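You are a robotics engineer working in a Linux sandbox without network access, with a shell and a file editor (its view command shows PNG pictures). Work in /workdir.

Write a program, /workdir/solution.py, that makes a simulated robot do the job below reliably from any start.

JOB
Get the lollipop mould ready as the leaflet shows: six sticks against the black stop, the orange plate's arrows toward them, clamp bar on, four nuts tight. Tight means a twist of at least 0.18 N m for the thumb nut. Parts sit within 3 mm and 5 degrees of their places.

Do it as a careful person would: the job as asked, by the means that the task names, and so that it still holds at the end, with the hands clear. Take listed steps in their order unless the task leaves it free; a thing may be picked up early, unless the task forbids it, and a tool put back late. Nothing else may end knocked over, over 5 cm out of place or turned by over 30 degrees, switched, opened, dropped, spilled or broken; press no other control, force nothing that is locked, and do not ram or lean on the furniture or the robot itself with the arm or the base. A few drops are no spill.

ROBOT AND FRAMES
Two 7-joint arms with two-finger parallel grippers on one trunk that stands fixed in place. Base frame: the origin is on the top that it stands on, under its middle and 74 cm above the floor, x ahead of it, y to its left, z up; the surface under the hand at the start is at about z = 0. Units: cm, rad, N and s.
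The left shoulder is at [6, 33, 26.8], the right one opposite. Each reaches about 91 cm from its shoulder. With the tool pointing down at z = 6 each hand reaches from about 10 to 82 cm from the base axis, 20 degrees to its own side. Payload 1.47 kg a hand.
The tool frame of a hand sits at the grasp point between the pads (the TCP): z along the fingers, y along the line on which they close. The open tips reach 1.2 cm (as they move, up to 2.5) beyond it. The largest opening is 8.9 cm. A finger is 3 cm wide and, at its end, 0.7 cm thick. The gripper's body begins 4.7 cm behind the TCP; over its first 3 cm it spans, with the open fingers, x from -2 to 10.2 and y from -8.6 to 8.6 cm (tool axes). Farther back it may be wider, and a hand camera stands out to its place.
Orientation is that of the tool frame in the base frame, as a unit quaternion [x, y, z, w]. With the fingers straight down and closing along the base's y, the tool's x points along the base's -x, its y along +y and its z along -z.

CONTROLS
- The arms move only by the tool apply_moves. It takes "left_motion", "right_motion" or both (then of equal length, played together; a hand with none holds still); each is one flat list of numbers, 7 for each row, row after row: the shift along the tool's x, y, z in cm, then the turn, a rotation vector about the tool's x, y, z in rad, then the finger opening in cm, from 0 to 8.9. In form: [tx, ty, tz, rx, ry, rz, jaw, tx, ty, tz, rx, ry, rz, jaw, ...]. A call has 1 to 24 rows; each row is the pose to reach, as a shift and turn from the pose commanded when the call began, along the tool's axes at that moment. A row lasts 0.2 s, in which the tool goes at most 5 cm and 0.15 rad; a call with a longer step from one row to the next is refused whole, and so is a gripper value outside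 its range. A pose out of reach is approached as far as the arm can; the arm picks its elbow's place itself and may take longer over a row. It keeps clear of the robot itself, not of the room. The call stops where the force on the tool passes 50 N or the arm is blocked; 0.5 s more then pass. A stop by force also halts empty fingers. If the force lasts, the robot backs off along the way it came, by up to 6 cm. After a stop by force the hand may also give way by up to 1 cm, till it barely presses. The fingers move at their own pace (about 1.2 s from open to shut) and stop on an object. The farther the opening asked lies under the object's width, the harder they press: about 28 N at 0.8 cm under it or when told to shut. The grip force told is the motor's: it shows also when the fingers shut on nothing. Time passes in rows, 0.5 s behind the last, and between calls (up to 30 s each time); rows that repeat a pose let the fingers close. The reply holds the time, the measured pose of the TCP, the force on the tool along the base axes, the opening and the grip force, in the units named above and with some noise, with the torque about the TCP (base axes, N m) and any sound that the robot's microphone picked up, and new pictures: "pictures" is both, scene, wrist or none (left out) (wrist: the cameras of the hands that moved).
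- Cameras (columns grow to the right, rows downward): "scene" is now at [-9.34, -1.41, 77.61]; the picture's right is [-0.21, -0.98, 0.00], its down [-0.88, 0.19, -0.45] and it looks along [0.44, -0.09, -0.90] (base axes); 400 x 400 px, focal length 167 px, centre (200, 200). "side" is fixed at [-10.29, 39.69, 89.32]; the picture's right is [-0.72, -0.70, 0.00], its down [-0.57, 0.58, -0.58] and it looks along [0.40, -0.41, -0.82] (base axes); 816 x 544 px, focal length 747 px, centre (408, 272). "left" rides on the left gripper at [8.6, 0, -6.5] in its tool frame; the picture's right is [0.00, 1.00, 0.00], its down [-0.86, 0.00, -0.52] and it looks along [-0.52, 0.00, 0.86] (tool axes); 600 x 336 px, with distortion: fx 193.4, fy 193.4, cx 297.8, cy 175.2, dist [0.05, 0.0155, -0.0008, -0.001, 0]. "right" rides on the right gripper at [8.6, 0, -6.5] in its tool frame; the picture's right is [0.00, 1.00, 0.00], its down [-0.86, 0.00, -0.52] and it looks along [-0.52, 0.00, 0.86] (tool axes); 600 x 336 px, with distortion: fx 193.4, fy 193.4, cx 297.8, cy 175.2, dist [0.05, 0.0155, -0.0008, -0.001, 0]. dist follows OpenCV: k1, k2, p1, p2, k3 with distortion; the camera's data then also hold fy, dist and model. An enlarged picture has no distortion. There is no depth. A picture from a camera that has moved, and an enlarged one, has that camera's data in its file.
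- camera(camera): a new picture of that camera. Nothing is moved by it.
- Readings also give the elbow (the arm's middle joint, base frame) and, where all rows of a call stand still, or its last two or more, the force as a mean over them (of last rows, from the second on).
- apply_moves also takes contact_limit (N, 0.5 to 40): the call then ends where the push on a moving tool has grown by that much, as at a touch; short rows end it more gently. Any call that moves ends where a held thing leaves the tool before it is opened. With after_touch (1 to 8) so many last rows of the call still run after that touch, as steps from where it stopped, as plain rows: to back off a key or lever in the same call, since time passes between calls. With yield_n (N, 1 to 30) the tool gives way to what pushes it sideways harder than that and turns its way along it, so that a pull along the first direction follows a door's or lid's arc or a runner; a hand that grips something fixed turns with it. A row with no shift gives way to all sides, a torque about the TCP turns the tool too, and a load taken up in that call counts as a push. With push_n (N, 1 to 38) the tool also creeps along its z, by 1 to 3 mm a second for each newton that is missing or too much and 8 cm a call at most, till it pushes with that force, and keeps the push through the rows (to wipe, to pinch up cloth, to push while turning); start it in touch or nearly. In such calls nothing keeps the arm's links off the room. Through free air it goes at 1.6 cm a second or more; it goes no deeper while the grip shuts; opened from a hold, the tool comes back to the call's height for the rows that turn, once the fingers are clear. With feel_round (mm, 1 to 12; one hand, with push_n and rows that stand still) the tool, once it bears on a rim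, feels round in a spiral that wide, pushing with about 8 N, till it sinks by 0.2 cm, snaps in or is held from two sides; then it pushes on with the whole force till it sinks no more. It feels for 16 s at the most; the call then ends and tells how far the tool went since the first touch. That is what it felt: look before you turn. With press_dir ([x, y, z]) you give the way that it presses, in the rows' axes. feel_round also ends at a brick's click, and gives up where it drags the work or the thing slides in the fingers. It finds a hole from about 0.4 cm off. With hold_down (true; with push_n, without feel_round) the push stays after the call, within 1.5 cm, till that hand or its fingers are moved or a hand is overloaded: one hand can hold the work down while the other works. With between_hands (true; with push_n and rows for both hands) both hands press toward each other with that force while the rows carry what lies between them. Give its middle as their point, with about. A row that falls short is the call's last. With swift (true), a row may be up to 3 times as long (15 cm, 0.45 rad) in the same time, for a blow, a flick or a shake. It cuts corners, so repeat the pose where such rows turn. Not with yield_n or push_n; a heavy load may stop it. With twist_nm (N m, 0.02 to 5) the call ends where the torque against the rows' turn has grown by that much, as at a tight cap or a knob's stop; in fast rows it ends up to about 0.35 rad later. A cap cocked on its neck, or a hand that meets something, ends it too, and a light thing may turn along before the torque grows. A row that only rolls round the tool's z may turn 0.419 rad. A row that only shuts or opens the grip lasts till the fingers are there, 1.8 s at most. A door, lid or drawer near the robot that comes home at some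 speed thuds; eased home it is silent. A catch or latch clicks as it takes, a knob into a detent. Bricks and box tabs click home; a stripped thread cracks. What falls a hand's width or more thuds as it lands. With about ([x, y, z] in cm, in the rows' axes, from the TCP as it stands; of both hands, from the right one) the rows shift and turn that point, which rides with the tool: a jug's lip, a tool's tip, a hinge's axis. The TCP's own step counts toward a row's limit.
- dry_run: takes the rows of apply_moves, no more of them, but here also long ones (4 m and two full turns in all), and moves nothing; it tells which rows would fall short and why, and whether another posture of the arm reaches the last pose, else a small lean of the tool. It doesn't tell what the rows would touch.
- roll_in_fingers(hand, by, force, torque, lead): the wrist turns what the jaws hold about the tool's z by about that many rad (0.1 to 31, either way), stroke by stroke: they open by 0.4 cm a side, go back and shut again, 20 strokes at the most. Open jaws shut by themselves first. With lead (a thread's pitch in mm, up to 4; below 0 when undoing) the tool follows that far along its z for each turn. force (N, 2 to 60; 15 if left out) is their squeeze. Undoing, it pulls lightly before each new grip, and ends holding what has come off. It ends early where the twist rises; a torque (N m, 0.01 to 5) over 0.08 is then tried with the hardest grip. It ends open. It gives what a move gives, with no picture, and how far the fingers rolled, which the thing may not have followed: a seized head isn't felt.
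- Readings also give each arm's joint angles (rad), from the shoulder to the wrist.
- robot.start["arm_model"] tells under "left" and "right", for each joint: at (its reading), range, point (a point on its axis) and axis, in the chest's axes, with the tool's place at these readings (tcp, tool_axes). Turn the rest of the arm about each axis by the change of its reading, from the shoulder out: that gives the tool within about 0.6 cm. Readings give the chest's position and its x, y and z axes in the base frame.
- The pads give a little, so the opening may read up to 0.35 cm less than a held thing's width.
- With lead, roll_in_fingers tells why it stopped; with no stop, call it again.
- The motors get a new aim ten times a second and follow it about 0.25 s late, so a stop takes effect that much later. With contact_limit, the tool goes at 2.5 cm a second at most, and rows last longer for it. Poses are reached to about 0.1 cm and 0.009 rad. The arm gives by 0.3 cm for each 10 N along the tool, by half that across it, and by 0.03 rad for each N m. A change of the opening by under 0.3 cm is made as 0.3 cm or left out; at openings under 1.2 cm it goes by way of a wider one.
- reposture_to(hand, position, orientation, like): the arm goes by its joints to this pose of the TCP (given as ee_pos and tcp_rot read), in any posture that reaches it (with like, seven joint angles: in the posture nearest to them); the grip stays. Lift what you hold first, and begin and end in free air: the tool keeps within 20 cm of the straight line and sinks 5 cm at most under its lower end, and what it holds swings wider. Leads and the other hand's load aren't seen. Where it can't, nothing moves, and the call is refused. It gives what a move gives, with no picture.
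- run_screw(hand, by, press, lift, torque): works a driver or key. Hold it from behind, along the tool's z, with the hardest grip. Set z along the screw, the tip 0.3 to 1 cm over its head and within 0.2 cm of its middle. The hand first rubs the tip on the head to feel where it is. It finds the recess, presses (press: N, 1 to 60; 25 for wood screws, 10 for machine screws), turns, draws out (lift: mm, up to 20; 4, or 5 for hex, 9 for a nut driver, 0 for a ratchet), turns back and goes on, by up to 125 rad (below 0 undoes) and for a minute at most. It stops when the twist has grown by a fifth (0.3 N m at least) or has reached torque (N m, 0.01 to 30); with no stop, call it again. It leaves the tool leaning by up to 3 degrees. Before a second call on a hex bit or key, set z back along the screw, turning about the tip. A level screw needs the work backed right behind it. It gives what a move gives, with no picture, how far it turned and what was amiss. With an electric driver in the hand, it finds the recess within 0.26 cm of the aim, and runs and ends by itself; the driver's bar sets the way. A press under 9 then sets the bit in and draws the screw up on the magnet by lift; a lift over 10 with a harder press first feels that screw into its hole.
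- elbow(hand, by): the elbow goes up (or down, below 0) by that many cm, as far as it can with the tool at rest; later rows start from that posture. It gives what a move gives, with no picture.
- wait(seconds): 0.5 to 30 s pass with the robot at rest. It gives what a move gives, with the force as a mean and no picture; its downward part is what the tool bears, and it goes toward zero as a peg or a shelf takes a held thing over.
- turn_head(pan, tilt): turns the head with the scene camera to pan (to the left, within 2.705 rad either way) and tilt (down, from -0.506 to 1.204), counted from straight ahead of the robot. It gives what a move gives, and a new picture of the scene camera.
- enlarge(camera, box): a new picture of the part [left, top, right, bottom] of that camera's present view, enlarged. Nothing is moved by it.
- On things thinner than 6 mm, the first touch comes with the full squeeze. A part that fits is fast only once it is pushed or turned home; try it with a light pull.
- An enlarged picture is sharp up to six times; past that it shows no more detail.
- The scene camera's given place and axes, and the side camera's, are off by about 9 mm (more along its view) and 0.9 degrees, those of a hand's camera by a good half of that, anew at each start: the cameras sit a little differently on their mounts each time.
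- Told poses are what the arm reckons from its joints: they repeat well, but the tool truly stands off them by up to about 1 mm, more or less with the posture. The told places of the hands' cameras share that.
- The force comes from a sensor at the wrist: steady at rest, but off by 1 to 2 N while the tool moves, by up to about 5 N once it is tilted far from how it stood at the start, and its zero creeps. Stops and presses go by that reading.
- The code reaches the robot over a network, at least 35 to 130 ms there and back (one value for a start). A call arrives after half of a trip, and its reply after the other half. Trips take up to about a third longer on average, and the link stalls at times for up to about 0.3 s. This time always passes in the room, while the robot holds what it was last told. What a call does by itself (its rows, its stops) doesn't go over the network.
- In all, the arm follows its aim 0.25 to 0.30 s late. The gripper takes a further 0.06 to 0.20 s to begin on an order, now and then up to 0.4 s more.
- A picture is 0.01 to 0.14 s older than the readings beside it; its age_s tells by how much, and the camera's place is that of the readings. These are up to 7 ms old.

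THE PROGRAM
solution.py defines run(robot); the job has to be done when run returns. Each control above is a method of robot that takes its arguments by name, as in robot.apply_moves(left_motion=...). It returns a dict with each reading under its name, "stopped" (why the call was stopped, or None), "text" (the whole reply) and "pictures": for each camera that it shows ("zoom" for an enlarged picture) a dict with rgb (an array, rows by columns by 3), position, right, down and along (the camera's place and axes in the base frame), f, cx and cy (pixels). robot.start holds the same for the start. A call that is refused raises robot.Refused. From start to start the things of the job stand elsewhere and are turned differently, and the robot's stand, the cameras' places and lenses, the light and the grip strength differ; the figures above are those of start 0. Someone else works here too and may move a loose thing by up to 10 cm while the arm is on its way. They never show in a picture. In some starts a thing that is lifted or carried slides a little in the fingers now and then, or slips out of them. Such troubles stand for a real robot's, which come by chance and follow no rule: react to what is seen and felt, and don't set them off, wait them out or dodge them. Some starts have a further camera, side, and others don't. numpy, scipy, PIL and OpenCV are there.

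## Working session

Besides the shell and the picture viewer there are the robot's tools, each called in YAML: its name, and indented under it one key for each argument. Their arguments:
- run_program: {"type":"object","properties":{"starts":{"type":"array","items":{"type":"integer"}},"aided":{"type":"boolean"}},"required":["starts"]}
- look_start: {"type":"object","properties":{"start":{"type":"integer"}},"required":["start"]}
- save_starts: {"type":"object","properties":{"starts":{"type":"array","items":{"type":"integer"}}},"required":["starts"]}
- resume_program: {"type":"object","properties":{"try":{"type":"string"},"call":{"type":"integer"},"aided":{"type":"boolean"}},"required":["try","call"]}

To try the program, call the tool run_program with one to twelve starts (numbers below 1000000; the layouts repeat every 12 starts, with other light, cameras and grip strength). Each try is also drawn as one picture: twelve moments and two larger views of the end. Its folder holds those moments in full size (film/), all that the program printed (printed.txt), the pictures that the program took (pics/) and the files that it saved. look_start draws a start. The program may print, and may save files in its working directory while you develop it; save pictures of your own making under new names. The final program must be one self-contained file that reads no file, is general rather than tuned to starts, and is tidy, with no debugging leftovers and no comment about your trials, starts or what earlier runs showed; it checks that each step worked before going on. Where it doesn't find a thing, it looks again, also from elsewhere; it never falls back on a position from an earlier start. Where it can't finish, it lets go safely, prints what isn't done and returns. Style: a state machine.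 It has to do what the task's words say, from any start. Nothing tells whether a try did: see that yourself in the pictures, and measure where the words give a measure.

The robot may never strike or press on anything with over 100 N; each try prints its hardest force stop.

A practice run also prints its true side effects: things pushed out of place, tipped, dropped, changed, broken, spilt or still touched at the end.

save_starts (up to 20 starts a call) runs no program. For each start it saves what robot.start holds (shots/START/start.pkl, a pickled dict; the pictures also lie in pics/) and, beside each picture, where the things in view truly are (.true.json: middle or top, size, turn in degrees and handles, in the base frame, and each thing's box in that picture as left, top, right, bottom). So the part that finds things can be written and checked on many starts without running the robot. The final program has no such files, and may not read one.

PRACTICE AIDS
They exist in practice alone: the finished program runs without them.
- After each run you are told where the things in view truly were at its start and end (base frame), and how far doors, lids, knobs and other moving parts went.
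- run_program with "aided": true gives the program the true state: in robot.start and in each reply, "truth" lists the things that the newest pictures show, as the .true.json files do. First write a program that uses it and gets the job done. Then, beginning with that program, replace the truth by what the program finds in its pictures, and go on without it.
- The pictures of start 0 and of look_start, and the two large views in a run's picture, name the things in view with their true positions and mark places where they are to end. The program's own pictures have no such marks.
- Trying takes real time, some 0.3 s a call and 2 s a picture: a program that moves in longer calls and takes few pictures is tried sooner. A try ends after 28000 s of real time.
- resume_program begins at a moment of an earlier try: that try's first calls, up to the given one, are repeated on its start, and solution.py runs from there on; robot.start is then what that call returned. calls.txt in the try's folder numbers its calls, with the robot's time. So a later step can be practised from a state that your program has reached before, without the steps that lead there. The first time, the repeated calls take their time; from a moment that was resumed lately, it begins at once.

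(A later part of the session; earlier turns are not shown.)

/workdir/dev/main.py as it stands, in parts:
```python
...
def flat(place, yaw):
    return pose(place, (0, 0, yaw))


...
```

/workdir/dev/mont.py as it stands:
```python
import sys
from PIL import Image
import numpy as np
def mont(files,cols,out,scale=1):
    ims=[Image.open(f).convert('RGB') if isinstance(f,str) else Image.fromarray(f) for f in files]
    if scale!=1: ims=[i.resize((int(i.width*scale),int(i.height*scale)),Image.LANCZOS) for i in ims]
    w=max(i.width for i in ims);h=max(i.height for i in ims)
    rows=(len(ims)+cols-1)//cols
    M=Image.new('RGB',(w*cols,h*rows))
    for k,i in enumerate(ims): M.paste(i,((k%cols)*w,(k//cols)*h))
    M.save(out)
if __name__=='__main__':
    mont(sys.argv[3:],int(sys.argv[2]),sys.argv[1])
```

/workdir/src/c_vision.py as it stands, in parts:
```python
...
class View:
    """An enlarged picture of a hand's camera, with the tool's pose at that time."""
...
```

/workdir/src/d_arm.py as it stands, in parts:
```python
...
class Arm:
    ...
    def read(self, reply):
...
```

run_program:
  starts: [12,13,14,15,16,17,18,19,20,21,22,23]
  aided: true

```text
start 12: the program ran to its end; ended at 95 s after 80 calls; force stops 0; side effects: none; picture: runs/009_start12/film.png
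truly, at the start (base frame, cm): lollipop mould base middle [18.7, -8.5, 2.0], turned -91.0 degrees; lollipop stick middle [32.4, 24.1, 1.9], turned -80.0 degrees; lollipop stick middle [33.0, 20.6, 1.9], turned -80.0 degrees; lollipop stick middle [33.7, 17.0, 1.9], turned -80.0 degrees; lollipop stick middle [34.3, 13.5, 1.9], turned -80.0 degrees; lollipop stick middle [34.9, 9.9, 1.9], turned -80.0 degrees; lollipop stick middle [35.6, 6.4, 1.9], turned -80.0 degrees; mould top plate middle [31.6, -43.6, 1.9], turned -114.0 degrees; clamp bar middle [24.3, -40.3, 1.8], turned -114.0 degrees; thumb nut middle [30.4, 30.5, 0.8], turned -100.0 degrees; thumb nut middle [16.9, 14.9, 0.8], turned -102.0 degrees; thumb nut middle [19.2, 9.8, 0.8], turned -81.0 degrees; thumb nut middle [35.3, -2.0, 0.8], turned -116.0 degrees; mould leaflet middle [52.0, -7.2, 13.3], turned -90.0 degrees; stick rest middle [34.0, 15.2, 1.1], turned -80.0 degrees; cocoa butter tub middle [63.5, 23.5, 4.8], turned -90.0 degrees
truly, at the end (base frame, cm): lollipop mould base middle [18.7, -8.5, 2.0], turned -91.0 degrees; lollipop stick middle [32.4, 24.1, 1.9], turned -80.0 degrees; lollipop stick middle [33.0, 20.6, 1.9], turned -80.0 degrees; lollipop stick middle [33.7, 17.0, 1.9], turned -80.0 degrees; lollipop stick middle [34.3, 13.5, 1.9], turned -80.0 degrees; lollipop stick middle [34.9, 9.9, 1.9], turned -80.0 degrees; lollipop stick middle [35.6, 6.4, 1.9], turned -80.0 degrees; mould top plate middle [31.6, -43.6, 1.9], turned -114.0 degrees; clamp bar middle [24.3, -40.3, 1.8], turned -114.0 degrees; thumb nut middle [30.4, 30.5, 0.8], turned -100.0 degrees; thumb nut middle [16.9, 14.9, 0.8], turned -102.0 degrees; thumb nut middle [19.2, 9.8, 0.8], turned -81.0 degrees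; thumb nut middle [35.3, -2.0, 0.8], turned -116.0 degrees; plate rest middle [27.9, -42.0, 0.7], turned -114.0 degrees; milk powder tub middle [63.5, -62.0, 4.8], turned -90.0 degrees; blue plug middle [25.6, 88.5, 0.6], turned -90.0 degrees
fallbacks 4 short 14

start 13: the program ran to its end; ended at 89 s after 73 calls; force stops 0; side effects: none; picture: runs/009_start13/film.png
truly, at the start (base frame, cm): lollipop mould base middle [18.7, -3.6, 2.0], turned -100.0 degrees; lollipop stick middle [34.6, 24.9, 1.9], turned -89.0 degrees; lollipop stick middle [34.7, 21.3, 1.9], turned -89.0 degrees; lollipop stick middle [34.7, 17.7, 1.9], turned -89.0 degrees; lollipop stick middle [34.8, 14.1, 1.9], turned -89.0 degrees; lollipop stick middle [34.8, 10.5, 1.9], turned -89.0 degrees; lollipop stick middle [34.9, 6.9, 1.9], turned -89.0 degrees; mould top plate middle [29.8, -41.0, 1.9], turned -108.0 degrees; clamp bar middle [22.2, -38.5, 1.8], turned -108.0 degrees; thumb nut middle [14.8, 25.9, 0.8], turned -57.0 degrees; thumb nut middle [29.8, 30.9, 0.8], turned -88.0 degrees; thumb nut middle [25.6, 24.6, 0.8], turned -109.0 degrees; thumb nut middle [23.6, 16.7, 0.8], turned -103.0 degrees; mould leaflet middle [60.7, -4.7, 13.3], turned -85.0 degrees; sprinkles tub middle [63.5, 47.0, 4.8], turned -90.0 degrees; cocoa butter tub middle [63.5, 28.5, 4.8], turned -90.0 degrees
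truly, at the end (base frame, cm): lollipop mould base middle [18.7, -3.6, 2.0], turned -100.0 degrees; lollipop stick middle [34.6, 24.9, 1.9], turned -89.0 degrees; lollipop stick middle [34.7, 21.3, 1.9], turned -89.0 degrees; lollipop stick middle [34.7, 17.7, 1.9], turned -89.0 degrees; lollipop stick middle [34.8, 14.1, 1.9], turned -89.0 degrees; lollipop stick middle [34.8, 10.5, 1.9], turned -89.0 degrees; lollipop stick middle [34.9, 6.9, 1.9], turned -89.0 degrees; mould top plate middle [29.8, -41.0, 1.9], turned -108.0 degrees; clamp bar middle [22.2, -38.5, 1.8], turned -108.0 degrees; thumb nut middle [14.8, 25.9, 0.8], turned -57.0 degrees; thumb nut middle [29.8, 30.9, 0.8], turned -88.0 degrees; thumb nut middle [25.6, 24.6, 0.8], turned -109.0 degrees; thumb nut middle [23.6, 16.7, 0.8], turned -103.0 degrees; plate rest middle [26.0, -39.7, 0.7], turned -108.0 degrees; milk powder tub middle [63.5, -57.0, 4.8], turned -90.0 degrees; sprinkles tub middle [63.5, 47.0, 4.8], turned -90.0 degrees
fallbacks 2 short 4

start 14: the program ran to its end; ended at 86 s after 73 calls; force stops 0; side effects: none; picture: runs/009_start14/film.png
truly, at the start (base frame, cm): lollipop mould base middle [20.2, -4.6, 2.0], turned -99.0 degrees; lollipop stick middle [33.5, 34.6, 1.9], turned -66.0 degrees; lollipop stick middle [35.0, 31.3, 1.9], turned -66.0 degrees; lollipop stick middle [36.4, 27.9, 1.9], turned -66.0 degrees; lollipop stick middle [37.8, 24.6, 1.9], turned -66.0 degrees; lollipop stick middle [39.3, 21.3, 1.9], turned -66.0 degrees; lollipop stick middle [40.7, 18.0, 1.9], turned -66.0 degrees; mould top plate middle [26.8, -40.6, 1.9], turned -96.0 degrees; clamp bar middle [18.8, -39.8, 1.8], turned -96.0 degrees; thumb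 nut middle [22.5, 35.5, 0.8], turned -94.0 degrees; thumb nut middle [25.0, 26.0, 0.8], turned -106.0 degrees; thumb nut middle [15.7, 15.8, 0.8], turned -50.0 degrees; thumb nut middle [26.0, 17.5, 0.8], turned -89.0 degrees; mould leaflet middle [60.3, -3.2, 13.3], turned -95.0 degrees; stick rest middle [37.1, 26.2, 1.1], turned -66.0 degrees; sprinkles tub middle [63.5, 47.0, 4.8], turned -90.0 degrees
truly, at the end (base frame, cm): lollipop mould base middle [20.2, -4.6, 2.0], turned -99.0 degrees; lollipop stick middle [33.5, 34.6, 1.9], turned -66.0 degrees; lollipop stick middle [35.0, 31.3, 1.9], turned -66.0 degrees; lollipop stick middle [36.4, 27.9, 1.9], turned -66.0 degrees; lollipop stick middle [37.8, 24.6, 1.9], turned -66.0 degrees; lollipop stick middle [39.3, 21.3, 1.9], turned -66.0 degrees; lollipop stick middle [40.7, 18.0, 1.9], turned -66.0 degrees; mould top plate middle [26.8, -40.6, 1.9], turned -96.0 degrees; clamp bar middle [18.8, -39.8, 1.8], turned -96.0 degrees; thumb nut middle [22.5, 35.5, 0.8], turned -94.0 degrees; thumb nut middle [25.0, 26.0, 0.8], turned -106.0 degrees; thumb nut middle [15.7, 15.8, 0.8], turned -50.0 degrees; thumb nut middle [26.0, 17.5, 0.8], turned -89.0 degrees; plate rest middle [22.8, -40.2, 0.7], turned -96.0 degrees; milk powder tub middle [63.5, -57.0, 4.8], turned -90.0 degrees; stick rest middle [37.1, 26.2, 1.1], turned -66.0 degrees
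fallbacks 2 short 6

start 15: the program ran to its end; ended at 96 s after 73 calls; force stops 0; side effects: none; picture: runs/009_start15/film.png
truly, at the start (base frame, cm): lollipop mould base middle [14.6, -11.2, 2.0], turned -92.0 degrees; lollipop stick middle [33.9, 24.5, 1.9], turned -98.0 degrees; lollipop stick middle [33.4, 21.0, 1.9], turned -98.0 degrees; lollipop stick middle [32.8, 17.4, 1.9], turned -98.0 degrees; lollipop stick middle [32.3, 13.8, 1.9], turned -98.0 degrees; lollipop stick middle [31.8, 10.3, 1.9], turned -98.0 degrees; lollipop stick middle [31.3, 6.7, 1.9], turned -98.0 degrees; mould top plate middle [31.3, -45.2, 1.9], turned -82.0 degrees; clamp bar middle [23.3, -46.3, 1.8], turned -82.0 degrees; thumb nut middle [22.8, 28.1, 0.8], turned -113.0 degrees; thumb nut middle [6.0, 11.8, 0.8], turned -51.0 degrees; thumb nut middle [14.7, 9.2, 0.8], turned -101.0 degrees; thumb nut middle [21.6, 9.3, 0.8], turned -98.0 degrees; mould leaflet middle [50.2, -9.6, 13.3], turned -90.0 degrees; stick rest middle [32.6, 15.6, 1.1], turned -98.0 degrees; cocoa butter tub middle [58.5, 23.5, 4.8], turned -90.0 degrees
truly, at the end (base frame, cm): lollipop mould base middle [14.6, -11.2, 2.0], turned -92.0 degrees; lollipop stick middle [33.9, 24.5, 1.9], turned -98.0 degrees; lollipop stick middle [33.4, 21.0, 1.9], turned -98.0 degrees; lollipop stick middle [32.8, 17.4, 1.9], turned -98.0 degrees; lollipop stick middle [32.3, 13.8, 1.9], turned -98.0 degrees; lollipop stick middle [31.8, 10.3, 1.9], turned -98.0 degrees; lollipop stick middle [31.3, 6.7, 1.9], turned -98.0 degrees; mould top plate middle [31.3, -45.2, 1.9], turned -82.0 degrees; clamp bar middle [23.3, -46.3, 1.8], turned -82.0 degrees; thumb nut middle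 [22.8, 28.1, 0.8], turned -113.0 degrees; thumb nut middle [6.0, 11.8, 0.8], turned -51.0 degrees; thumb nut middle [14.7, 9.2, 0.8], turned -101.0 degrees; thumb nut middle [21.6, 9.3, 0.8], turned -98.0 degrees; plate rest middle [27.3, -45.7, 0.7], turned -82.0 degrees; milk powder tub middle [58.5, -62.0, 4.8], turned -90.0 degrees; icing sugar tub middle [58.5, -43.5, 4.8], turned -90.0 degrees
TROUBLE calib the left hand did not get to [ 14.  -12.6  12.7]
fallbacks 2 short 4

start 16: the program ran to its end; ended at 78 s after 70 calls; force stops 0; side effects: none; picture: runs/009_start16/film.png
truly, at the start (base frame, cm): lollipop mould base middle [19.2, -13.4, 2.0], turned -92.0 degrees; lollipop stick middle [33.6, 25.3, 1.9], turned -79.0 degrees; lollipop stick middle [34.3, 21.8, 1.9], turned -79.0 degrees; lollipop stick middle [35.0, 18.2, 1.9], turned -79.0 degrees; lollipop stick middle [35.7, 14.7, 1.9], turned -79.0 degrees; lollipop stick middle [36.3, 11.2, 1.9], turned -79.0 degrees; lollipop stick middle [37.0, 7.6, 1.9], turned -79.0 degrees; mould top plate middle [30.7, -51.8, 1.9], turned -102.0 degrees; clamp bar middle [22.9, -50.2, 1.8], turned -102.0 degrees; thumb nut middle [17.9, 25.0, 0.8], turned -103.0 degrees; thumb nut middle [14.8, 12.9, 0.8], turned -93.0 degrees; thumb nut middle [20.2, 14.3, 0.8], turned -62.0 degrees; thumb nut middle [36.0, -6.7, 0.8], turned -59.0 degrees; mould leaflet middle [55.5, -14.9, 13.3], turned -88.0 degrees; stick rest middle [35.3, 16.4, 1.1], turned -79.0 degrees; cocoa butter tub middle [63.5, 18.5, 4.8], turned -90.0 degrees
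truly, at the end (base frame, cm): lollipop mould base middle [19.2, -13.4, 2.0], turned -92.0 degrees; lollipop stick middle [33.6, 25.3, 1.9], turned -79.0 degrees; lollipop stick middle [34.3, 21.8, 1.9], turned -79.0 degrees; lollipop stick middle [35.0, 18.2, 1.9], turned -79.0 degrees; lollipop stick middle [35.7, 14.7, 1.9], turned -79.0 degrees; lollipop stick middle [36.3, 11.2, 1.9], turned -79.0 degrees; lollipop stick middle [37.0, 7.6, 1.9], turned -79.0 degrees; mould top plate middle [30.7, -51.8, 1.9], turned -102.0 degrees; clamp bar middle [22.9, -50.2, 1.8], turned -102.0 degrees; thumb nut middle [17.9, 25.0, 0.8], turned -103.0 degrees; thumb nut middle [14.8, 12.9, 0.8], turned -93.0 degrees; thumb nut middle [20.2, 14.3, 0.8], turned -62.0 degrees; thumb nut middle [36.0, -6.7, 0.8], turned -59.0 degrees; plate rest middle [26.8, -51.0, 0.7], turned -102.0 degrees; icing sugar tub middle [63.5, -48.5, 4.8], turned -90.0 degrees; milk powder tub middle [63.5, -67.0, 4.8], turned -90.0 degrees
fallbacks 0 short 0

start 17: the program ran to its end; ended at 106 s after 79 calls; force stops 0; side effects: none; picture: runs/009_start17/film.png
truly, at the start (base frame, cm): lollipop mould base middle [15.8, -3.9, 2.0], turned -85.0 degrees; lollipop stick middle [32.7, 27.2, 1.9], turned -95.0 degrees; lollipop stick middle [32.3, 23.6, 1.9], turned -95.0 degrees; lollipop stick middle [32.0, 20.0, 1.9], turned -95.0 degrees; lollipop stick middle [31.7, 16.4, 1.9], turned -95.0 degrees; lollipop stick middle [31.4, 12.9, 1.9], turned -95.0 degrees; lollipop stick middle [31.1, 9.3, 1.9], turned -95.0 degrees; mould top plate middle [30.1, -38.1, 1.9], turned -79.0 degrees; clamp bar middle [22.2, -39.6, 1.8], turned -79.0 degrees; thumb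 nut middle [29.3, 33.9, 0.8], turned -98.0 degrees; thumb nut middle [6.6, 14.8, 0.8], turned -87.0 degrees; thumb nut middle [12.5, 15.6, 0.8], turned -117.0 degrees; thumb nut middle [21.8, 18.6, 0.8], turned -94.0 degrees; mould leaflet middle [51.9, -6.2, 13.3], turned -87.0 degrees; sprinkles tub middle [58.5, 47.0, 4.8], turned -90.0 degrees; stick rest middle [31.9, 18.2, 1.1], turned -95.0 degrees
truly, at the end (base frame, cm): lollipop mould base middle [15.8, -3.9, 2.0], turned -85.0 degrees; lollipop stick middle [32.7, 27.2, 1.9], turned -95.0 degrees; lollipop stick middle [32.3, 23.6, 1.9], turned -95.0 degrees; lollipop stick middle [32.0, 20.0, 1.9], turned -95.0 degrees; lollipop stick middle [31.7, 16.4, 1.9], turned -95.0 degrees; lollipop stick middle [31.4, 12.9, 1.9], turned -95.0 degrees; lollipop stick middle [31.1, 9.3, 1.9], turned -95.0 degrees; mould top plate middle [30.1, -38.1, 1.9], turned -79.0 degrees; clamp bar middle [22.2, -39.6, 1.8], turned -79.0 degrees; thumb nut middle [29.3, 33.9, 0.8], turned -98.0 degrees; thumb nut middle [6.6, 14.8, 0.8], turned -87.0 degrees; thumb nut middle [12.5, 15.6, 0.8], turned -117.0 degrees; thumb nut middle [21.8, 18.6, 0.8], turned -94.0 degrees; plate rest middle [26.2, -38.9, 0.7], turned -79.0 degrees; milk powder tub middle [58.5, -57.0, 4.8], turned -90.0 degrees; sprinkles tub middle [58.5, 47.0, 4.8], turned -90.0 degrees
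fallbacks 4 short 14

start 18: the program ran to its end; ended at 103 s after 78 calls; force stops 0; side effects: none; picture: runs/009_start18/film.png
truly, at the start (base frame, cm): lollipop mould base middle [26.2, -8.7, 2.0], turned -85.0 degrees; lollipop stick middle [33.5, 28.1, 1.9], turned -90.0 degrees; lollipop stick middle [33.5, 24.5, 1.9], turned -90.0 degrees; lollipop stick middle [33.5, 20.9, 1.9], turned -90.0 degrees; lollipop stick middle [33.5, 17.3, 1.9], turned -90.0 degrees; lollipop stick middle [33.5, 13.7, 1.9], turned -90.0 degrees; lollipop stick middle [33.5, 10.1, 1.9], turned -90.0 degrees; mould top plate middle [27.4, -41.4, 1.9], turned -85.0 degrees; clamp bar middle [19.5, -42.1, 1.8], turned -85.0 degrees; thumb nut middle [13.0, 24.0, 0.8], turned -103.0 degrees; thumb nut middle [14.6, 17.3, 0.8], turned -93.0 degrees; thumb nut middle [14.6, 11.6, 0.8], turned -82.0 degrees; thumb nut middle [25.2, 12.9, 0.8], turned -116.0 degrees; mould leaflet middle [55.1, -9.4, 13.3], turned -74.0 degrees; sprinkles tub middle [63.5, 42.0, 4.8], turned -90.0 degrees; cocoa butter tub middle [63.5, 23.5, 4.8], turned -90.0 degrees
truly, at the end (base frame, cm): lollipop mould base middle [26.2, -8.7, 2.0], turned -85.0 degrees; lollipop stick middle [33.5, 28.1, 1.9], turned -90.0 degrees; lollipop stick middle [33.5, 24.5, 1.9], turned -90.0 degrees; lollipop stick middle [33.5, 20.9, 1.9], turned -90.0 degrees; lollipop stick middle [33.5, 17.3, 1.9], turned -90.0 degrees; lollipop stick middle [33.5, 13.7, 1.9], turned -90.0 degrees; lollipop stick middle [33.5, 10.1, 1.9], turned -90.0 degrees; mould top plate middle [27.4, -41.4, 1.9], turned -85.0 degrees; clamp bar middle [19.5, -42.1, 1.8], turned -85.0 degrees; thumb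 nut middle [13.0, 24.0, 0.8], turned -103.0 degrees; thumb nut middle [14.6, 17.3, 0.8], turned -93.0 degrees; thumb nut middle [14.6, 11.6, 0.8], turned -82.0 degrees; thumb nut middle [25.2, 12.9, 0.8], turned -116.0 degrees; plate rest middle [23.4, -41.7, 0.7], turned -85.0 degrees; milk powder tub middle [63.5, -62.0, 4.8], turned -90.0 degrees; icing sugar tub middle [63.5, -43.5, 4.8], turned -90.0 degrees
fallbacks 4 short 10

start 19: the program ran to its end; ended at 83 s after 73 calls; force stops 0; side effects: none; picture: runs/009_start19/film.png
truly, at the start (base frame, cm): lollipop mould base middle [25.3, -9.9, 2.0], turned -83.0 degrees; lollipop stick middle [37.6, 29.6, 1.9], turned -82.0 degrees; lollipop stick middle [38.1, 26.1, 1.9], turned -82.0 degrees; lollipop stick middle [38.6, 22.5, 1.9], turned -82.0 degrees; lollipop stick middle [39.1, 18.9, 1.9], turned -82.0 degrees; lollipop stick middle [39.6, 15.4, 1.9], turned -82.0 degrees; lollipop stick middle [40.2, 11.8, 1.9], turned -82.0 degrees; mould top plate middle [28.8, -45.7, 1.9], turned -66.0 degrees; clamp bar middle [21.5, -49.0, 1.8], turned -66.0 degrees; thumb nut middle [21.1, 32.1, 0.8], turned -63.0 degrees; thumb nut middle [23.3, 23.8, 0.8], turned -66.0 degrees; thumb nut middle [20.3, 14.7, 0.8], turned -99.0 degrees; thumb nut middle [22.0, 9.7, 0.8], turned -69.0 degrees; mould leaflet middle [61.9, -10.2, 13.3], turned -93.0 degrees; stick rest middle [38.9, 20.7, 1.1], turned -82.0 degrees; cocoa butter tub middle [68.5, 23.5, 4.8], turned -90.0 degrees
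truly, at the end (base frame, cm): lollipop mould base middle [25.3, -9.9, 2.0], turned -83.0 degrees; lollipop stick middle [37.6, 29.6, 1.9], turned -82.0 degrees; lollipop stick middle [38.1, 26.1, 1.9], turned -82.0 degrees; lollipop stick middle [38.6, 22.5, 1.9], turned -82.0 degrees; lollipop stick middle [39.1, 18.9, 1.9], turned -82.0 degrees; lollipop stick middle [39.6, 15.4, 1.9], turned -82.0 degrees; lollipop stick middle [40.2, 11.8, 1.9], turned -82.0 degrees; mould top plate middle [28.8, -45.7, 1.9], turned -66.0 degrees; clamp bar middle [21.5, -49.0, 1.8], turned -66.0 degrees; thumb nut middle [21.1, 32.1, 0.8], turned -63.0 degrees; thumb nut middle [23.3, 23.8, 0.8], turned -66.0 degrees; thumb nut middle [20.3, 14.7, 0.8], turned -99.0 degrees; thumb nut middle [22.0, 9.7, 0.8], turned -69.0 degrees; plate rest middle [25.2, -47.4, 0.7], turned -66.0 degrees; blue plug middle [30.6, 88.5, 0.6], turned -90.0 degrees; milk powder tub middle [68.5, -62.0, 4.8], turned -90.0 degrees
fallbacks 2 short 6

start 20: the program ran to its end; ended at 93 s after 74 calls; force stops 0; side effects: none; picture: runs/009_start20/film.png
truly, at the start (base frame, cm): lollipop mould base middle [25.6, -6.0, 2.0], turned -100.0 degrees; lollipop stick middle [32.8, 32.1, 1.9], turned -85.0 degrees; lollipop stick middle [33.1, 28.5, 1.9], turned -85.0 degrees; lollipop stick middle [33.4, 24.9, 1.9], turned -85.0 degrees; lollipop stick middle [33.7, 21.3, 1.9], turned -85.0 degrees; lollipop stick middle [34.1, 17.7, 1.9], turned -85.0 degrees; lollipop stick middle [34.4, 14.2, 1.9], turned -85.0 degrees; mould top plate middle [34.1, -41.4, 1.9], turned -103.0 degrees; clamp bar middle [26.3, -39.5, 1.8], turned -103.0 degrees; thumb nut middle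 [12.7, 24.6, 0.8], turned -109.0 degrees; thumb nut middle [21.1, 29.1, 0.8], turned -104.0 degrees; thumb nut middle [12.7, 13.5, 0.8], turned -100.0 degrees; thumb nut middle [24.7, 15.7, 0.8], turned -99.0 degrees; mould leaflet middle [52.2, -2.4, 13.3], turned -92.0 degrees; sprinkles tub middle [63.5, 47.0, 4.8], turned -90.0 degrees; cocoa butter tub middle [63.5, 28.5, 4.8], turned -90.0 degrees
truly, at the end (base frame, cm): lollipop mould base middle [25.6, -6.0, 2.0], turned -100.0 degrees; lollipop stick middle [32.8, 32.1, 1.9], turned -85.0 degrees; lollipop stick middle [33.1, 28.5, 1.9], turned -85.0 degrees; lollipop stick middle [33.4, 24.9, 1.9], turned -85.0 degrees; lollipop stick middle [33.7, 21.3, 1.9], turned -85.0 degrees; lollipop stick middle [34.1, 17.7, 1.9], turned -85.0 degrees; lollipop stick middle [34.4, 14.2, 1.9], turned -85.0 degrees; mould top plate middle [34.1, -41.4, 1.9], turned -103.0 degrees; clamp bar middle [26.3, -39.5, 1.8], turned -103.0 degrees; thumb nut middle [12.7, 24.6, 0.8], turned -109.0 degrees; thumb nut middle [21.1, 29.1, 0.8], turned -104.0 degrees; thumb nut middle [12.7, 13.5, 0.8], turned -100.0 degrees; thumb nut middle [24.7, 15.7, 0.8], turned -99.0 degrees; plate rest middle [30.2, -40.4, 0.7], turned -103.0 degrees; milk powder tub middle [63.5, -57.0, 4.8], turned -90.0 degrees; sprinkles tub middle [63.5, 47.0, 4.8], turned -90.0 degrees
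fallbacks 2 short 6

start 21: the program ran to its end; ended at 89 s after 70 calls; force stops 0; side effects: none; picture: runs/009_start21/film.png
truly, at the start (base frame, cm): lollipop mould base middle [23.3, -8.5, 2.0], turned -82.0 degrees; lollipop stick middle [38.3, 22.6, 1.9], turned -62.0 degrees; lollipop stick middle [40.0, 19.4, 1.9], turned -62.0 degrees; lollipop stick middle [41.7, 16.3, 1.9], turned -62.0 degrees; lollipop stick middle [43.4, 13.1, 1.9], turned -62.0 degrees; lollipop stick middle [45.0, 9.9, 1.9], turned -62.0 degrees; lollipop stick middle [46.7, 6.7, 1.9], turned -62.0 degrees; mould top plate middle [28.1, -45.3, 1.9], turned -67.0 degrees; clamp bar middle [20.7, -48.5, 1.8], turned -67.0 degrees; thumb nut middle [20.9, 28.6, 0.8], turned -85.0 degrees; thumb nut middle [24.5, 18.0, 0.8], turned -94.0 degrees; thumb nut middle [17.5, 16.0, 0.8], turned -62.0 degrees; thumb nut middle [24.8, 10.4, 0.8], turned -84.0 degrees; stick rest middle [42.5, 14.6, 1.1], turned -62.0 degrees; mould leaflet middle [65.5, -8.5, 13.3], turned -96.0 degrees; cocoa butter tub middle [68.5, 23.5, 4.8], turned -90.0 degrees
truly, at the end (base frame, cm): lollipop mould base middle [23.3, -8.5, 2.0], turned -82.0 degrees; lollipop stick middle [38.3, 22.6, 1.9], turned -62.0 degrees; lollipop stick middle [40.0, 19.4, 1.9], turned -62.0 degrees; lollipop stick middle [41.7, 16.3, 1.9], turned -62.0 degrees; lollipop stick middle [43.4, 13.1, 1.9], turned -62.0 degrees; lollipop stick middle [45.0, 9.9, 1.9], turned -62.0 degrees; lollipop stick middle [46.7, 6.7, 1.9], turned -62.0 degrees; mould top plate middle [28.1, -45.3, 1.9], turned -67.0 degrees; clamp bar middle [20.7, -48.5, 1.8], turned -67.0 degrees; thumb nut middle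 [20.9, 28.6, 0.8], turned -85.0 degrees; thumb nut middle [24.5, 18.0, 0.8], turned -94.0 degrees; thumb nut middle [17.5, 16.0, 0.8], turned -62.0 degrees; thumb nut middle [24.8, 10.4, 0.8], turned -84.0 degrees; plate rest middle [24.4, -46.9, 0.7], turned -67.0 degrees; blue plug middle [30.7, 88.5, 0.6], turned -90.0 degrees; milk powder tub middle [68.5, -62.0, 4.8], turned -90.0 degrees
fallbacks 1 short 2

start 22: the program ran to its end; ended at 113 s after 82 calls; force stops 0; side effects: none; picture: runs/009_start22/film.png
truly, at the start (base frame, cm): lollipop mould base middle [20.1, 14.8, 2.0], turned -96.0 degrees; lollipop stick middle [35.8, 55.6, 1.9], turned -94.0 degrees; lollipop stick middle [35.5, 52.1, 1.9], turned -94.0 degrees; lollipop stick middle [35.3, 48.5, 1.9], turned -94.0 degrees; lollipop stick middle [35.0, 44.9, 1.9], turned -94.0 degrees; lollipop stick middle [34.7, 41.3, 1.9], turned -94.0 degrees; lollipop stick middle [34.5, 37.7, 1.9], turned -94.0 degrees; mould top plate middle [22.1, -18.9, 1.9], turned -91.0 degrees; clamp bar middle [14.1, -18.9, 1.8], turned -91.0 degrees; thumb nut middle [19.0, 48.4, 0.8], turned -72.0 degrees; thumb nut middle [16.7, 35.5, 0.8], turned -68.0 degrees; thumb nut middle [18.9, 42.1, 0.8], turned -109.0 degrees; thumb nut middle [31.7, 25.3, 0.8], turned -88.0 degrees; mould leaflet middle [52.8, 18.1, 13.3], turned -92.0 degrees; icing sugar tub middle [63.5, -18.5, 4.8], turned -90.0 degrees
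truly, at the end (base frame, cm): lollipop mould base middle [20.1, 14.8, 2.0], turned -96.0 degrees; lollipop stick middle [35.8, 55.6, 1.9], turned -94.0 degrees; lollipop stick middle [35.5, 52.1, 1.9], turned -94.0 degrees; lollipop stick middle [35.3, 48.5, 1.9], turned -94.0 degrees; lollipop stick middle [35.0, 44.9, 1.9], turned -94.0 degrees; lollipop stick middle [34.7, 41.3, 1.9], turned -94.0 degrees; lollipop stick middle [34.5, 37.7, 1.9], turned -94.0 degrees; mould top plate middle [22.1, -18.9, 1.9], turned -91.0 degrees; clamp bar middle [14.1, -18.9, 1.8], turned -91.0 degrees; thumb nut middle [19.0, 48.4, 0.8], turned -72.0 degrees; thumb nut middle [16.7, 35.5, 0.8], turned -68.0 degrees; thumb nut middle [18.9, 42.1, 0.8], turned -109.0 degrees; thumb nut middle [31.7, 25.3, 0.8], turned -88.0 degrees; stick rest middle [35.1, 46.6, 1.1], turned -94.0 degrees; cocoa butter tub middle [63.5, 48.5, 4.8], turned -90.0 degrees; sprinkles tub middle [63.5, 67.0, 4.8], turned -90.0 degrees
fallbacks 5 short 14

start 23: the program ran to its end; ended at 104 s after 80 calls; force stops 0; side effects: none; picture: runs/009_start23/film.png
truly, at the start (base frame, cm): lollipop mould base middle [25.6, -10.1, 2.0], turned -81.0 degrees; lollipop stick middle [42.0, 15.6, 1.9], turned -78.0 degrees; lollipop stick middle [42.7, 12.1, 1.9], turned -78.0 degrees; lollipop stick middle [43.5, 8.6, 1.9], turned -78.0 degrees; lollipop stick middle [44.2, 5.0, 1.9], turned -78.0 degrees; lollipop stick middle [44.9, 1.5, 1.9], turned -78.0 degrees; lollipop stick middle [45.7, -2.0, 1.9], turned -78.0 degrees; mould top plate middle [43.0, -44.8, 1.9], turned -111.0 degrees; clamp bar middle [35.6, -41.9, 1.8], turned -111.0 degrees; thumb nut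 middle [16.9, 29.6, 0.8], turned -85.0 degrees; thumb nut middle [35.9, 22.2, 0.8], turned -52.0 degrees; thumb nut middle [24.7, 13.5, 0.8], turned -102.0 degrees; thumb nut middle [33.1, 10.7, 0.8], turned -89.0 degrees; stick rest middle [43.8, 6.7, 1.1], turned -78.0 degrees; mould leaflet middle [63.9, -6.9, 13.3], turned -89.0 degrees; cocoa butter tub middle [68.5, 23.5, 4.8], turned -90.0 degrees
truly, at the end (base frame, cm): lollipop mould base middle [25.6, -10.1, 2.0], turned -81.0 degrees; lollipop stick middle [42.0, 15.6, 1.9], turned -78.0 degrees; lollipop stick middle [42.7, 12.1, 1.9], turned -78.0 degrees; lollipop stick middle [43.5, 8.6, 1.9], turned -78.0 degrees; lollipop stick middle [44.2, 5.0, 1.9], turned -78.0 degrees; lollipop stick middle [44.9, 1.5, 1.9], turned -78.0 degrees; lollipop stick middle [45.7, -2.0, 1.9], turned -78.0 degrees; mould top plate middle [43.0, -44.8, 1.9], turned -111.0 degrees; clamp bar middle [35.6, -41.9, 1.8], turned -111.0 degrees; thumb nut middle [16.9, 29.6, 0.8], turned -85.0 degrees; thumb nut middle [35.9, 22.2, 0.8], turned -52.0 degrees; thumb nut middle [24.7, 13.5, 0.8], turned -102.0 degrees; thumb nut middle [33.1, 10.7, 0.8], turned -89.0 degrees; plate rest middle [39.3, -43.3, 0.7], turned -111.0 degrees; milk powder tub middle [68.5, -62.0, 4.8], turned -90.0 degrees
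fallbacks 4 short 16
```

```bash
cd /workdir; grep -h "short" runs/009_*/trace.txt | sed -e 's/.*fall short//' | cut -c1-170 | sed -e 's/[0-9.]\+/N/g' -e 's/\(N, \)\+/N, /g' | sort | uniq -c | sort -rn | head; grep -B4 -A2 "reposture" runs/009_start12/trace.txt runs/009_start15/trace.txt -h | cut -c1-300 | head -50
```

```text
     23 : row N, N (row N: joint N, N at its end (N is at the shoulder); short by N cm and N rad; another posture of the arm reaches the last pose)
     10 : row N, N (row N: the arm would meet the robot's body; short by N cm and N rad; another posture of the arm reaches the last pose)
      3 : row N, N (row N: joint N, N at its end (N is at the shoulder); short by N cm and N rad; another posture of the arm reaches the last pos
      3 : row N, N (row N: joint N at its end (N is at the shoulder); short by N cm and N rad; another posture of the arm reaches the last pose)
      2 : row N, N (row N: joint N, N at its end (N is at the shoulder); short by N cm and N rad; another posture of the arm reaches the last 
      2 : row N, N (row N: joint N, N at its end (N is at the shoulder); short by N cm and N rad; another posture of the arm reaches the last
      2 : row N (row N: the arm would meet the robot's body; short by N cm and N rad; another posture of the arm reaches the last pose)
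      1 : row N, N (row N: the arm would meet the other arm; short by N cm and N rad; another posture of the arm reaches the last pose)
      1 : row N, N (row N: joint N, N at its end (N is at the shoulder); short by N cm and N rad; another posture of the arm reaches the last pose
      1 : row N (row N: joint N, N at its end (N is at the shoulder); short by N cm and N rad; another posture of the arm reaches the last pose)
26 27.5 enlarge dt1.1 {'camera': 'left', 'box': [167, 99, 429, 246]} view6
27 27.5 dry_run dt0.5 left hand would fall short: row 5, 6 (row 5: joint 1, 7 at its end (1 is at the shoulder); short by 2.4 cm and 0.052 rad; another posture of the arm reaches the last pose)
28 27.5 dry_run dt0.4 left hand would fall short: row 8, 9, 10, 11 (row 8: joint 1, 7 at its end (1 is at the shoulder); short by 0.2 cm and 0.122 rad; another posture of the arm reaches the last pose)
29 28.9 apply_moves dt1.6 L n3 [33.62, 17.02, 17.95] y10.3 l-0.00 w4.52 g0.0 F[-0.3, 0.0, -0.3] T[0.01, -0.04, 0.0] q[2.8, 0.6, -2.4, 2.6, 0.5, 1.1, -2.8] 
30 32.3 reposture_to dt5.7 L n0 [30.42, 30.55, 18.03] y0.3 l0.00 w4.52 g0.1 F[-0.1, -0.2, -0.2] T[0.03, -0.01, 0.0] q[0.8, -1.0, -0.6, 2.8, -0.5, 1.2, -2.6] 
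31 33.4 apply_moves dt2.3 L n3 [30.4, 30.5, 7.41] y-0.2 l0.00 w4.52 g0.1 F[-0.1, 0.0, -0.2] T[0.0, -0.01, 0.0] q[0.8, -0.7, -0.8, 3.0, -0.7, 0.8, -2.6] 
32 33.4 enlarge dt0.8 {'camera': 'left', 'box': [241, 147, 361, 215]} view7
--
59 62.4 enlarge dt1.3 {'camera': 'right', 'box': [142, 86, 449, 258]} view15
60 62.4 dry_run dt2.9 right hand would fall short: row 17, 18, 19, 20, 21, 22, 23, 24 (row 17: joint 2, 7 at its end (1 is at the shoulder); short by 0.3 cm and 1.798 rad; another posture of the arm reaches the last pose)
61 62.4 dry_run dt3.8 right hand would fall short: row 16, 17, 18, 19, 20, 21, 22, 23, 24 (row 16: joint 2, 7 at its end (1 is at the shoulder); short by 0.1 cm and 1.78 rad; another posture of the arm reaches the last pose)
62 63.3 apply_moves dt1.1 R n1 [32.49, -43.79, 18.05] y-23.7 l0.29 w8.02 g0.1 F[-0.6, -0.2, 0.0] T[0.03, -0.07, -0.05] q[0.3, -0.4, -0.6, 2.5, -0.2, 1.3, -2.9] 
63 69.2 reposture_to dt8.7 R n0 [31.6, -43.63, 17.97] y66.1 l-0.00 w8.02 g0.1 F[-0.2, -0.1, 0.1] T[0.02, -0.02, -0.02] q[-0.4, -0.6, 0.0, 2.7, 0.0, 1.0, 1.6] 
64 70.1 apply_moves dt2.0 R n2 [31.61, -43.62, 10.08] y66.1 l0.00 w8.02 g0.0 F[-0.4, 0.1, -0.3] T[-0.02, -0.06, -0.01] q[-0.4, -0.5, 0.0, 2.9, 0.0, 0.7, 1.6] 
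65 70.1 enlarge dt1.1 {'camera': 'right', 'box': [32, 0, 572, 302]} view16
66 70.1 dry_run dt5.4 right hand would fall short: row 17, 18, 21 (row 17: joint 2, 7 at its end (1 is at the shoulder); short by 0.2 cm and 0.209 rad; another posture of the arm reaches the last pose)
67 70.1 dry_run dt5.3 right hand would fall short: row 16, 17, 24 (row 16: joint 2, 7 at its end (1 is at the shoulder); short by 0.1 cm and 0.279 rad; another posture of the arm reaches the last pose)
68 71.3 apply_moves dt1.1 R n2 [31.56, -43.59, 17.94] y65.6 l0.00 w8.89 g0.0 F[-0.2, 0.0, 0.2] T[0.01, -0.01, -0.02] q[-0.4, -0.6, 0.0, 2.8, 0.0, 1.0, 1.6] 
69 76.9 reposture_to dt8.6 R n0 [25.0, -40.45, 18.0] y-24.0 l0.30 w8.89 g0.0 F[-0.5, -0.2, 0.2] T[0.02, -0.08, -0.04] q[0.3, -0.8, -0.6, 2.7, -0.3, 1.4, -2.7] 
70 77.6 apply_moves dt1.6 R n1 [24.94, -40.51, 16.33] y-24.0 l0.30 w8.89 g0.0 F[-0.6, -0.2, 0.0] T[0.03, -0.07, -0.05] q[0.3, -0.8, -0.6, 2.7, -0.3, 1.4, -2.7] 
71 77.6 enlarge dt0.9 {'camera': 'right', 'box': [144, 88, 450, 260]} view17
72 77.6 dry_run dt3.1 right hand would fall short: row 15, 16, 17, 18, 19, 20, 21 (row 15: joint 2, 7 at its end (1 is at the shoulder); short by 0.2 cm and 1.728 rad; another posture of the arm reaches the last pose)
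73 79.0 apply_moves dt1.7 R n1 [24.96, -40.51, 18.03] y-24.0 l0.29 w8.02 g0.1 F[-0.4, 0.1, -0.1] T[-0.01, -0.06, -0.03] q[0.3, -0.8, -0.6, 2.7, -0.3, 1.4, -2.7] 
74 85.7 reposture_to dt10.1 R n0 [24.67, -39.43, 17.98] y66.1 l0.50 w8.02 g0.1 F[-0.5, -0.1, 0.3] T[0.03, -0.08, 0.0] q[0.5, -0.8, -0.3, 2.8, -0.6, 1.5, 2.5] 
75 86.8 apply_moves dt2.2 R n3 [24.66, -39.39, 9.77] y65.8 l0.50 w8.02 g0.1 F[-0.8, 0.1, 0.2] T[-0.01, -0.1, 0.03] q[0.5, -0.6, -0.4, 3.0, -0.7, 1.2, 2.6] 
76 86.8 enlarge dt0.9 {'camera': 'right', 'box': [28, 28, 568, 330]} view18
--
15 15.3 dry_run dt0.3 every row is in reach
16 19.3 apply_moves dt4.0 L n14 [28.93, 13.73, 16.41] y78.5 l0.12 w8.89 g0.0 F[-0.2, 0.2, 0.2] T[-0.01, -0.04, -0.02] q[1.3, -0.7, -0.7, 2.7, -0.4, 1.0, -0.8] 
17 22.5 apply_moves dt6.0 L n14 [16.17, -10.86, 16.49] y70.0 l0.00 w8.89 g0.0 F[-0.1, -0.2, 0.2] T[0.04, -0.03, -0.01] q[1.7, 0.0, -0.3, 2.2, 0.0, 0.9, -0.6] 
18 23.4 apply_moves dt1.6 L n1 [16.19, -10.86, 16.69] y70.0 l0.01 w8.89 g0.1 F[-0.4, 0.0, 0.1] T[-0.01, -0.07, 0.0] q[1.6, 0.0, -0.3, 2.2, 0.0, 0.9, -0.6] 
REFUSED reposture_to it found no way there; nothing moved
19 23.4 dry_run dt0.3 every row is in reach
20 26.0 apply_moves dt3.1 L n8 [14.93, -11.6, 10.98] y129.8 l-0.00 w8.89 g0.1 F[-0.7, -0.2, -0.4] T[0.05, -0.08, 0.0] q[1.8, 0.1, -0.4, 2.3, 0.1, 0.8, 0.4] 
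--
63 83.7 apply_moves dt4.1 R n12 [23.93, -46.28, 16.48] y8.1 l0.30 w8.89 g0.0 F[-0.4, -0.3, 0.3] T[0.03, -0.05, 0.01] q[-1.6, -1.1, 1.0, 2.7, 0.6, 1.4, 1.9] 
64 83.7 enlarge dt0.9 {'camera': 'right', 'box': [147, 89, 451, 259]} view16
65 83.7 dry_run dt4.7 right hand would fall short: row 16, 17, 18, 19 (row 16: joint 2, 7 at its end (1 is at the shoulder); short by 0.2 cm and 0.89 rad; another posture of the arm reaches the last pose)
66 85.4 apply_moves dt1.8 R n1 [23.93, -46.29, 17.95] y8.2 l0.30 w8.01 g0.1 F[-0.1, 0.0, 0.2] T[-0.01, -0.01, 0.02] q[-1.6, -1.1, 0.9, 2.7, 0.5, 1.5, 1.9] 
67 91.2 reposture_to dt8.2 R n0 [23.42, -46.87, 17.98] y-82.1 l0.30 w8.01 g0.0 F[-0.2, 0.2, 0.1] T[-0.04, -0.01, -0.01] q[-0.6, -0.6, -0.2, 2.7, 0.1, 1.3, -2.5] 
68 92.4 apply_moves dt1.8 R n3 [23.32, -46.9, 9.93] y-81.9 l0.30 w8.01 g0.1 F[0.0, -0.1, 0.1] T[-0.01, 0.02, -0.02] q[-0.6, -0.5, -0.2, 2.9, 0.1, 1.0, -2.6] 
69 92.4 enlarge dt0.8 {'camera': 'right', 'box': [27, 17, 567, 319]} view17
```

```bash
cd /workdir; grep -v "enlarge\|every row" runs/009_start12/trace.txt | sed -e 's/ w[0-9].* q\[/ q[/' | cut -c1-150 | head -40; sed -n 12,18p runs/009_start15/trace.txt | cut -c1-250
```

```text
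2 3.1 apply_moves dt5.0 L n12 [29.95, 56.0, 26.0] y91.8 l0.00 q[0.6, -1.0, -0.9, 2.3, -0.7, 1.6, -1.6] 
4 6.6 apply_moves dt5.3 R n14 [29.95, -56.03, 25.94] y-91.9 l0.01 q[-0.1, -0.6, -0.5, 2.4, -0.3, 1.3, -2.0] 
6 9.6 apply_moves dt3.8 L n12 [34.0, 36.04, 27.98] y8.7 l0.40 q[1.3, -0.9, -1.0, 2.1, -0.5, 1.9, -2.4] 
9 11.9 apply_moves dt3.7 L n8 [33.94, 7.95, 27.97] y8.6 l0.40 q[2.0, -0.5, -1.2, 2.0, -0.1, 1.5, -2.1] 
12 13.8 apply_moves dt2.4 L n6 [19.1, -8.43, 16.68] y-1.0 l0.31 q[2.9, -0.3, -1.7, 2.2, 0.0, 1.1, -2.0] 
15 16.5 apply_moves dt3.6 L n10 [18.01, -10.13, 12.66] y67.7 l0.00 q[2.5, 0.2, -1.2, 2.3, 0.3, 0.8, -0.9] 
18 19.0 apply_moves dt3.6 L n9 [19.2, -9.18, 10.97] y131.3 l0.00 q[2.6, 0.4, -1.4, 2.3, 0.6, 0.8, 0.0] 
21 21.2 apply_moves dt3.7 L n8 [20.52, -8.3, 12.67] y-172.2 l0.00 q[2.7, 0.6, -1.6, 2.3, 0.8, 1.0, 0.8] 
24 24.5 apply_moves dt4.6 L n13 [30.95, 5.58, 12.66] y87.1 l0.00 q[2.8, 0.4, -2.0, 2.5, 0.5, 0.9, -1.2] 
25 27.5 apply_moves dt4.9 L n12 [33.63, 17.05, 8.1] y10.2 l0.00 q[2.7, 0.4, -2.2, 2.7, 0.5, 0.7, -2.8] 
27 27.5 dry_run dt0.5 left hand would fall short: row 5, 6 (row 5: joint 1, 7 at its end (1 is at the shoulder); short by 2.4 cm and 0.052 rad; anothe
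28 27.5 dry_run dt0.4 left hand would fall short: row 8, 9, 10, 11 (row 8: joint 1, 7 at its end (1 is at the shoulder); short by 0.2 cm and 0.122 rad
29 28.9 apply_moves dt1.6 L n3 [33.62, 17.02, 17.95] y10.3 l-0.00 q[2.8, 0.6, -2.4, 2.6, 0.5, 1.1, -2.8] 
30 32.3 reposture_to dt5.7 L n0 [30.42, 30.55, 18.03] y0.3 l0.00 q[0.8, -1.0, -0.6, 2.8, -0.5, 1.2, -2.6] 
31 33.4 apply_moves dt2.3 L n3 [30.4, 30.5, 7.41] y-0.2 l0.00 q[0.8, -0.7, -0.8, 3.0, -0.7, 0.8, -2.6] 
34 35.8 apply_moves dt3.3 L n8 [19.1, 9.75, 7.45] y-0.2 l-0.00 q[1.3, -0.4, -0.3, 2.9, -0.2, 0.6, -1.9] 
36 37.4 apply_moves dt1.9 L n1 [19.11, 9.77, 7.44] y-0.2 l-0.00 q[1.3, -0.4, -0.3, 2.9, -0.2, 0.6, -1.9] 
38 42.6 apply_moves dt7.7 L n19 [29.98, 56.05, 25.85] y91.8 l0.01 q[0.4, -0.9, -0.9, 2.4, -0.6, 1.5, -1.7] 
40 45.6 apply_moves dt4.7 R n12 [33.91, -35.9, 27.89] y-8.1 l0.40 q[0.4, -0.4, -0.5, 2.2, -0.1, 1.7, -3.0] 
43 48.0 apply_moves dt3.2 R n8 [34.13, -8.04, 28.03] y-8.7 l0.40 q[0.7, -0.1, -0.1, 2.0, 0.2, 1.6, -2.5] 
46 49.9 apply_moves dt2.6 R n5 [19.44, -8.38, 16.56] y-0.9 l0.30 q[0.8, -0.4, 0.1, 2.6, 0.3, 1.1, -2.4] 
49 52.5 apply_moves dt3.6 R n10 [18.29, -6.93, 12.72] y-69.9 l0.01 q[0.6, -0.6, 0.5, 2.8, 0.4, 0.9, -1.1] 
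52 55.0 apply_moves dt3.8 R n9 [19.08, -8.2, 11.05] y-132.8 l-0.01 q[0.4, -0.6, 0.7, 2.8, 0.5, 0.9, -0.1] 
55 57.3 apply_moves dt3.2 R n8 [20.24, -8.83, 12.75] y169.7 l0.00 q[0.2, -0.7, 0.8, 2.8, 0.6, 1.0, 0.7] 
58 62.4 apply_moves dt6.8 R n22 [32.5, -43.8, 16.37] y-23.6 l0.30 q[0.3, -0.4, -0.6, 2.5, -0.2, 1.2, -2.9] 
60 62.4 dry_run dt2.9 right hand would fall short: row 17, 18, 19, 20, 21, 22, 23, 24 (row 17: joint 2, 7 at its end (1 is at the shoulder); short by 
61 62.4 dry_run dt3.8 right hand would fall short: row 16, 17, 18, 19, 20, 21, 22, 23, 24 (row 16: joint 2, 7 at its end (1 is at the shoulder); short
62 63.3 apply_moves dt1.1 R n1 [32.49, -43.79, 18.05] y-23.7 l0.29 q[0.3, -0.4, -0.6, 2.5, -0.2, 1.3, -2.9] 
63 69.2 reposture_to dt8.7 R n0 [31.6, -43.63, 17.97] y66.1 l-0.00 q[-0.4, -0.6, 0.0, 2.7, 0.0, 1.0, 1.6] 
64 70.1 apply_moves dt2.0 R n2 [31.61, -43.62, 10.08] y66.1 l0.00 q[-0.4, -0.5, 0.0, 2.9, 0.0, 0.7, 1.6] 
66 70.1 dry_run dt5.4 right hand would fall short: row 17, 18, 21 (row 17: joint 2, 7 at its end (1 is at the shoulder); short by 0.2 cm and 0.209 rad
67 70.1 dry_run dt5.3 right hand would fall short: row 16, 17, 24 (row 16: joint 2, 7 at its end (1 is at the shoulder); short by 0.1 cm and 0.279 rad
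68 71.3 apply_moves dt1.1 R n2 [31.56, -43.59, 17.94] y65.6 l0.00 q[-0.4, -0.6, 0.0, 2.8, 0.0, 1.0, 1.6] 
69 76.9 reposture_to dt8.6 R n0 [25.0, -40.45, 18.0] y-24.0 l0.30 q[0.3, -0.8, -0.6, 2.7, -0.3, 1.4, -2.7] 
70 77.6 apply_moves dt1.6 R n1 [24.94, -40.51, 16.33] y-24.0 l0.30 q[0.3, -0.8, -0.6, 2.7, -0.3, 1.4, -2.7] 
72 77.6 dry_run dt3.1 right hand would fall short: row 15, 16, 17, 18, 19, 20, 21 (row 15: joint 2, 7 at its end (1 is at the shoulder); short by 0.2 
73 79.0 apply_moves dt1.7 R n1 [24.96, -40.51, 18.03] y-24.0 l0.29 q[0.3, -0.8, -0.6, 2.7, -0.3, 1.4, -2.7] 
74 85.7 reposture_to dt10.1 R n0 [24.67, -39.43, 17.98] y66.1 l0.50 q[0.5, -0.8, -0.3, 2.8, -0.6, 1.5, 2.5] 
75 86.8 apply_moves dt2.2 R n3 [24.66, -39.39, 9.77] y65.8 l0.50 q[0.5, -0.6, -0.4, 3.0, -0.7, 1.2, 2.6] 
77 87.8 apply_moves dt1.3 R n1 [24.69, -39.39, 9.79] y65.8 l0.50 q[0.5, -0.6, -0.4, 3.0, -0.7, 1.2, 2.6] 
12 15.3 apply_moves dt3.2 L n8 [15.26, -11.16, 16.52] y-2.2 l0.30 w8.89 g0.2 F[-0.8, 0.6, -0.2] T[-0.09, -0.08, 0.0] q[3.1, -0.5, -1.7, 2.1, -0.2, 1.0, -1.7] 
13 15.3 enlarge dt1.0 {'camera': 'left', 'box': [143, 84, 450, 257]} view2
14 15.3 dry_run dt0.4 left hand would fall short: row 8, 9, 10 (row 8: joint 1 at its end (1 is at the shoulder); short by 0.5 cm and 0.122 rad; another posture of the arm reaches the last pose)
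15 15.3 dry_run dt0.3 every row is in reach
16 19.3 apply_moves dt4.0 L n14 [28.93, 13.73, 16.41] y78.5 l0.12 w8.89 g0.0 F[-0.2, 0.2, 0.2] T[-0.01, -0.04, -0.02] q[1.3, -0.7, -0.7, 2.7, -0.4, 1.0, -0.8] 
17 22.5 apply_moves dt6.0 L n14 [16.17, -10.86, 16.49] y70.0 l0.00 w8.89 g0.0 F[-0.1, -0.2, 0.2] T[0.04, -0.03, -0.01] q[1.7, 0.0, -0.3, 2.2, 0.0, 0.9, -0.6] 
18 23.4 apply_moves dt1.6 L n1 [16.19, -10.86, 16.69] y70.0 l0.01 w8.89 g0.1 F[-0.4, 0.0, 0.1] T[-0.01, -0.07, 0.0] q[1.6, 0.0, -0.3, 2.2, 0.0, 0.9, -0.6] 
```

```bash
cd /workdir; cat > dev/lib.py <<'E'
import sys,pickle,glob,time,os
sys.path[:0]=['/workdir/dev']
exec(''.join(open(f).read() for f in sorted(glob.glob('/workdir/src/[a-z]_*.py'))))
from mont import mont
np.set_printoptions(precision=3,suppress=True,linewidth=200)
def load(run):
    out=[]
    for d in pickle.load(open(f'/workdir/runs/{run}/views.pkl','rb')):
        v=View(dict(rgb=d['rgb'],f=d['f'],cx=d['centre'][0]+.5,cy=d['centre'][1]+.5),d['tool'],d['mount'],d['opening'])
        v.d=d; v.tag=d['tag']; v.side=d['side']; v.index=len(out); out.append(v)
    return out
def tpose(t,z=0): return flat(t['centre'][:2]+[z],np.radians(t['yaw']+90))
E
python3 - <<'E'
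import sys; sys.path.insert(0,'/workdir/dev')
from lib import *
ims=[]
for s in (12,13,14,17,20,22):
    V=load(f'009_start{s}')
    g=lambda t,i=0:[v for v in V if v.tag==t][i].rgb
    ims+=[g('stick'),g('nut',s%2),g('clamp bar' if s%2 else 'top plate')]
mont(ims,3,'/workdir/dev/m1.png',0.85)
E
```

```text
(no output)
```

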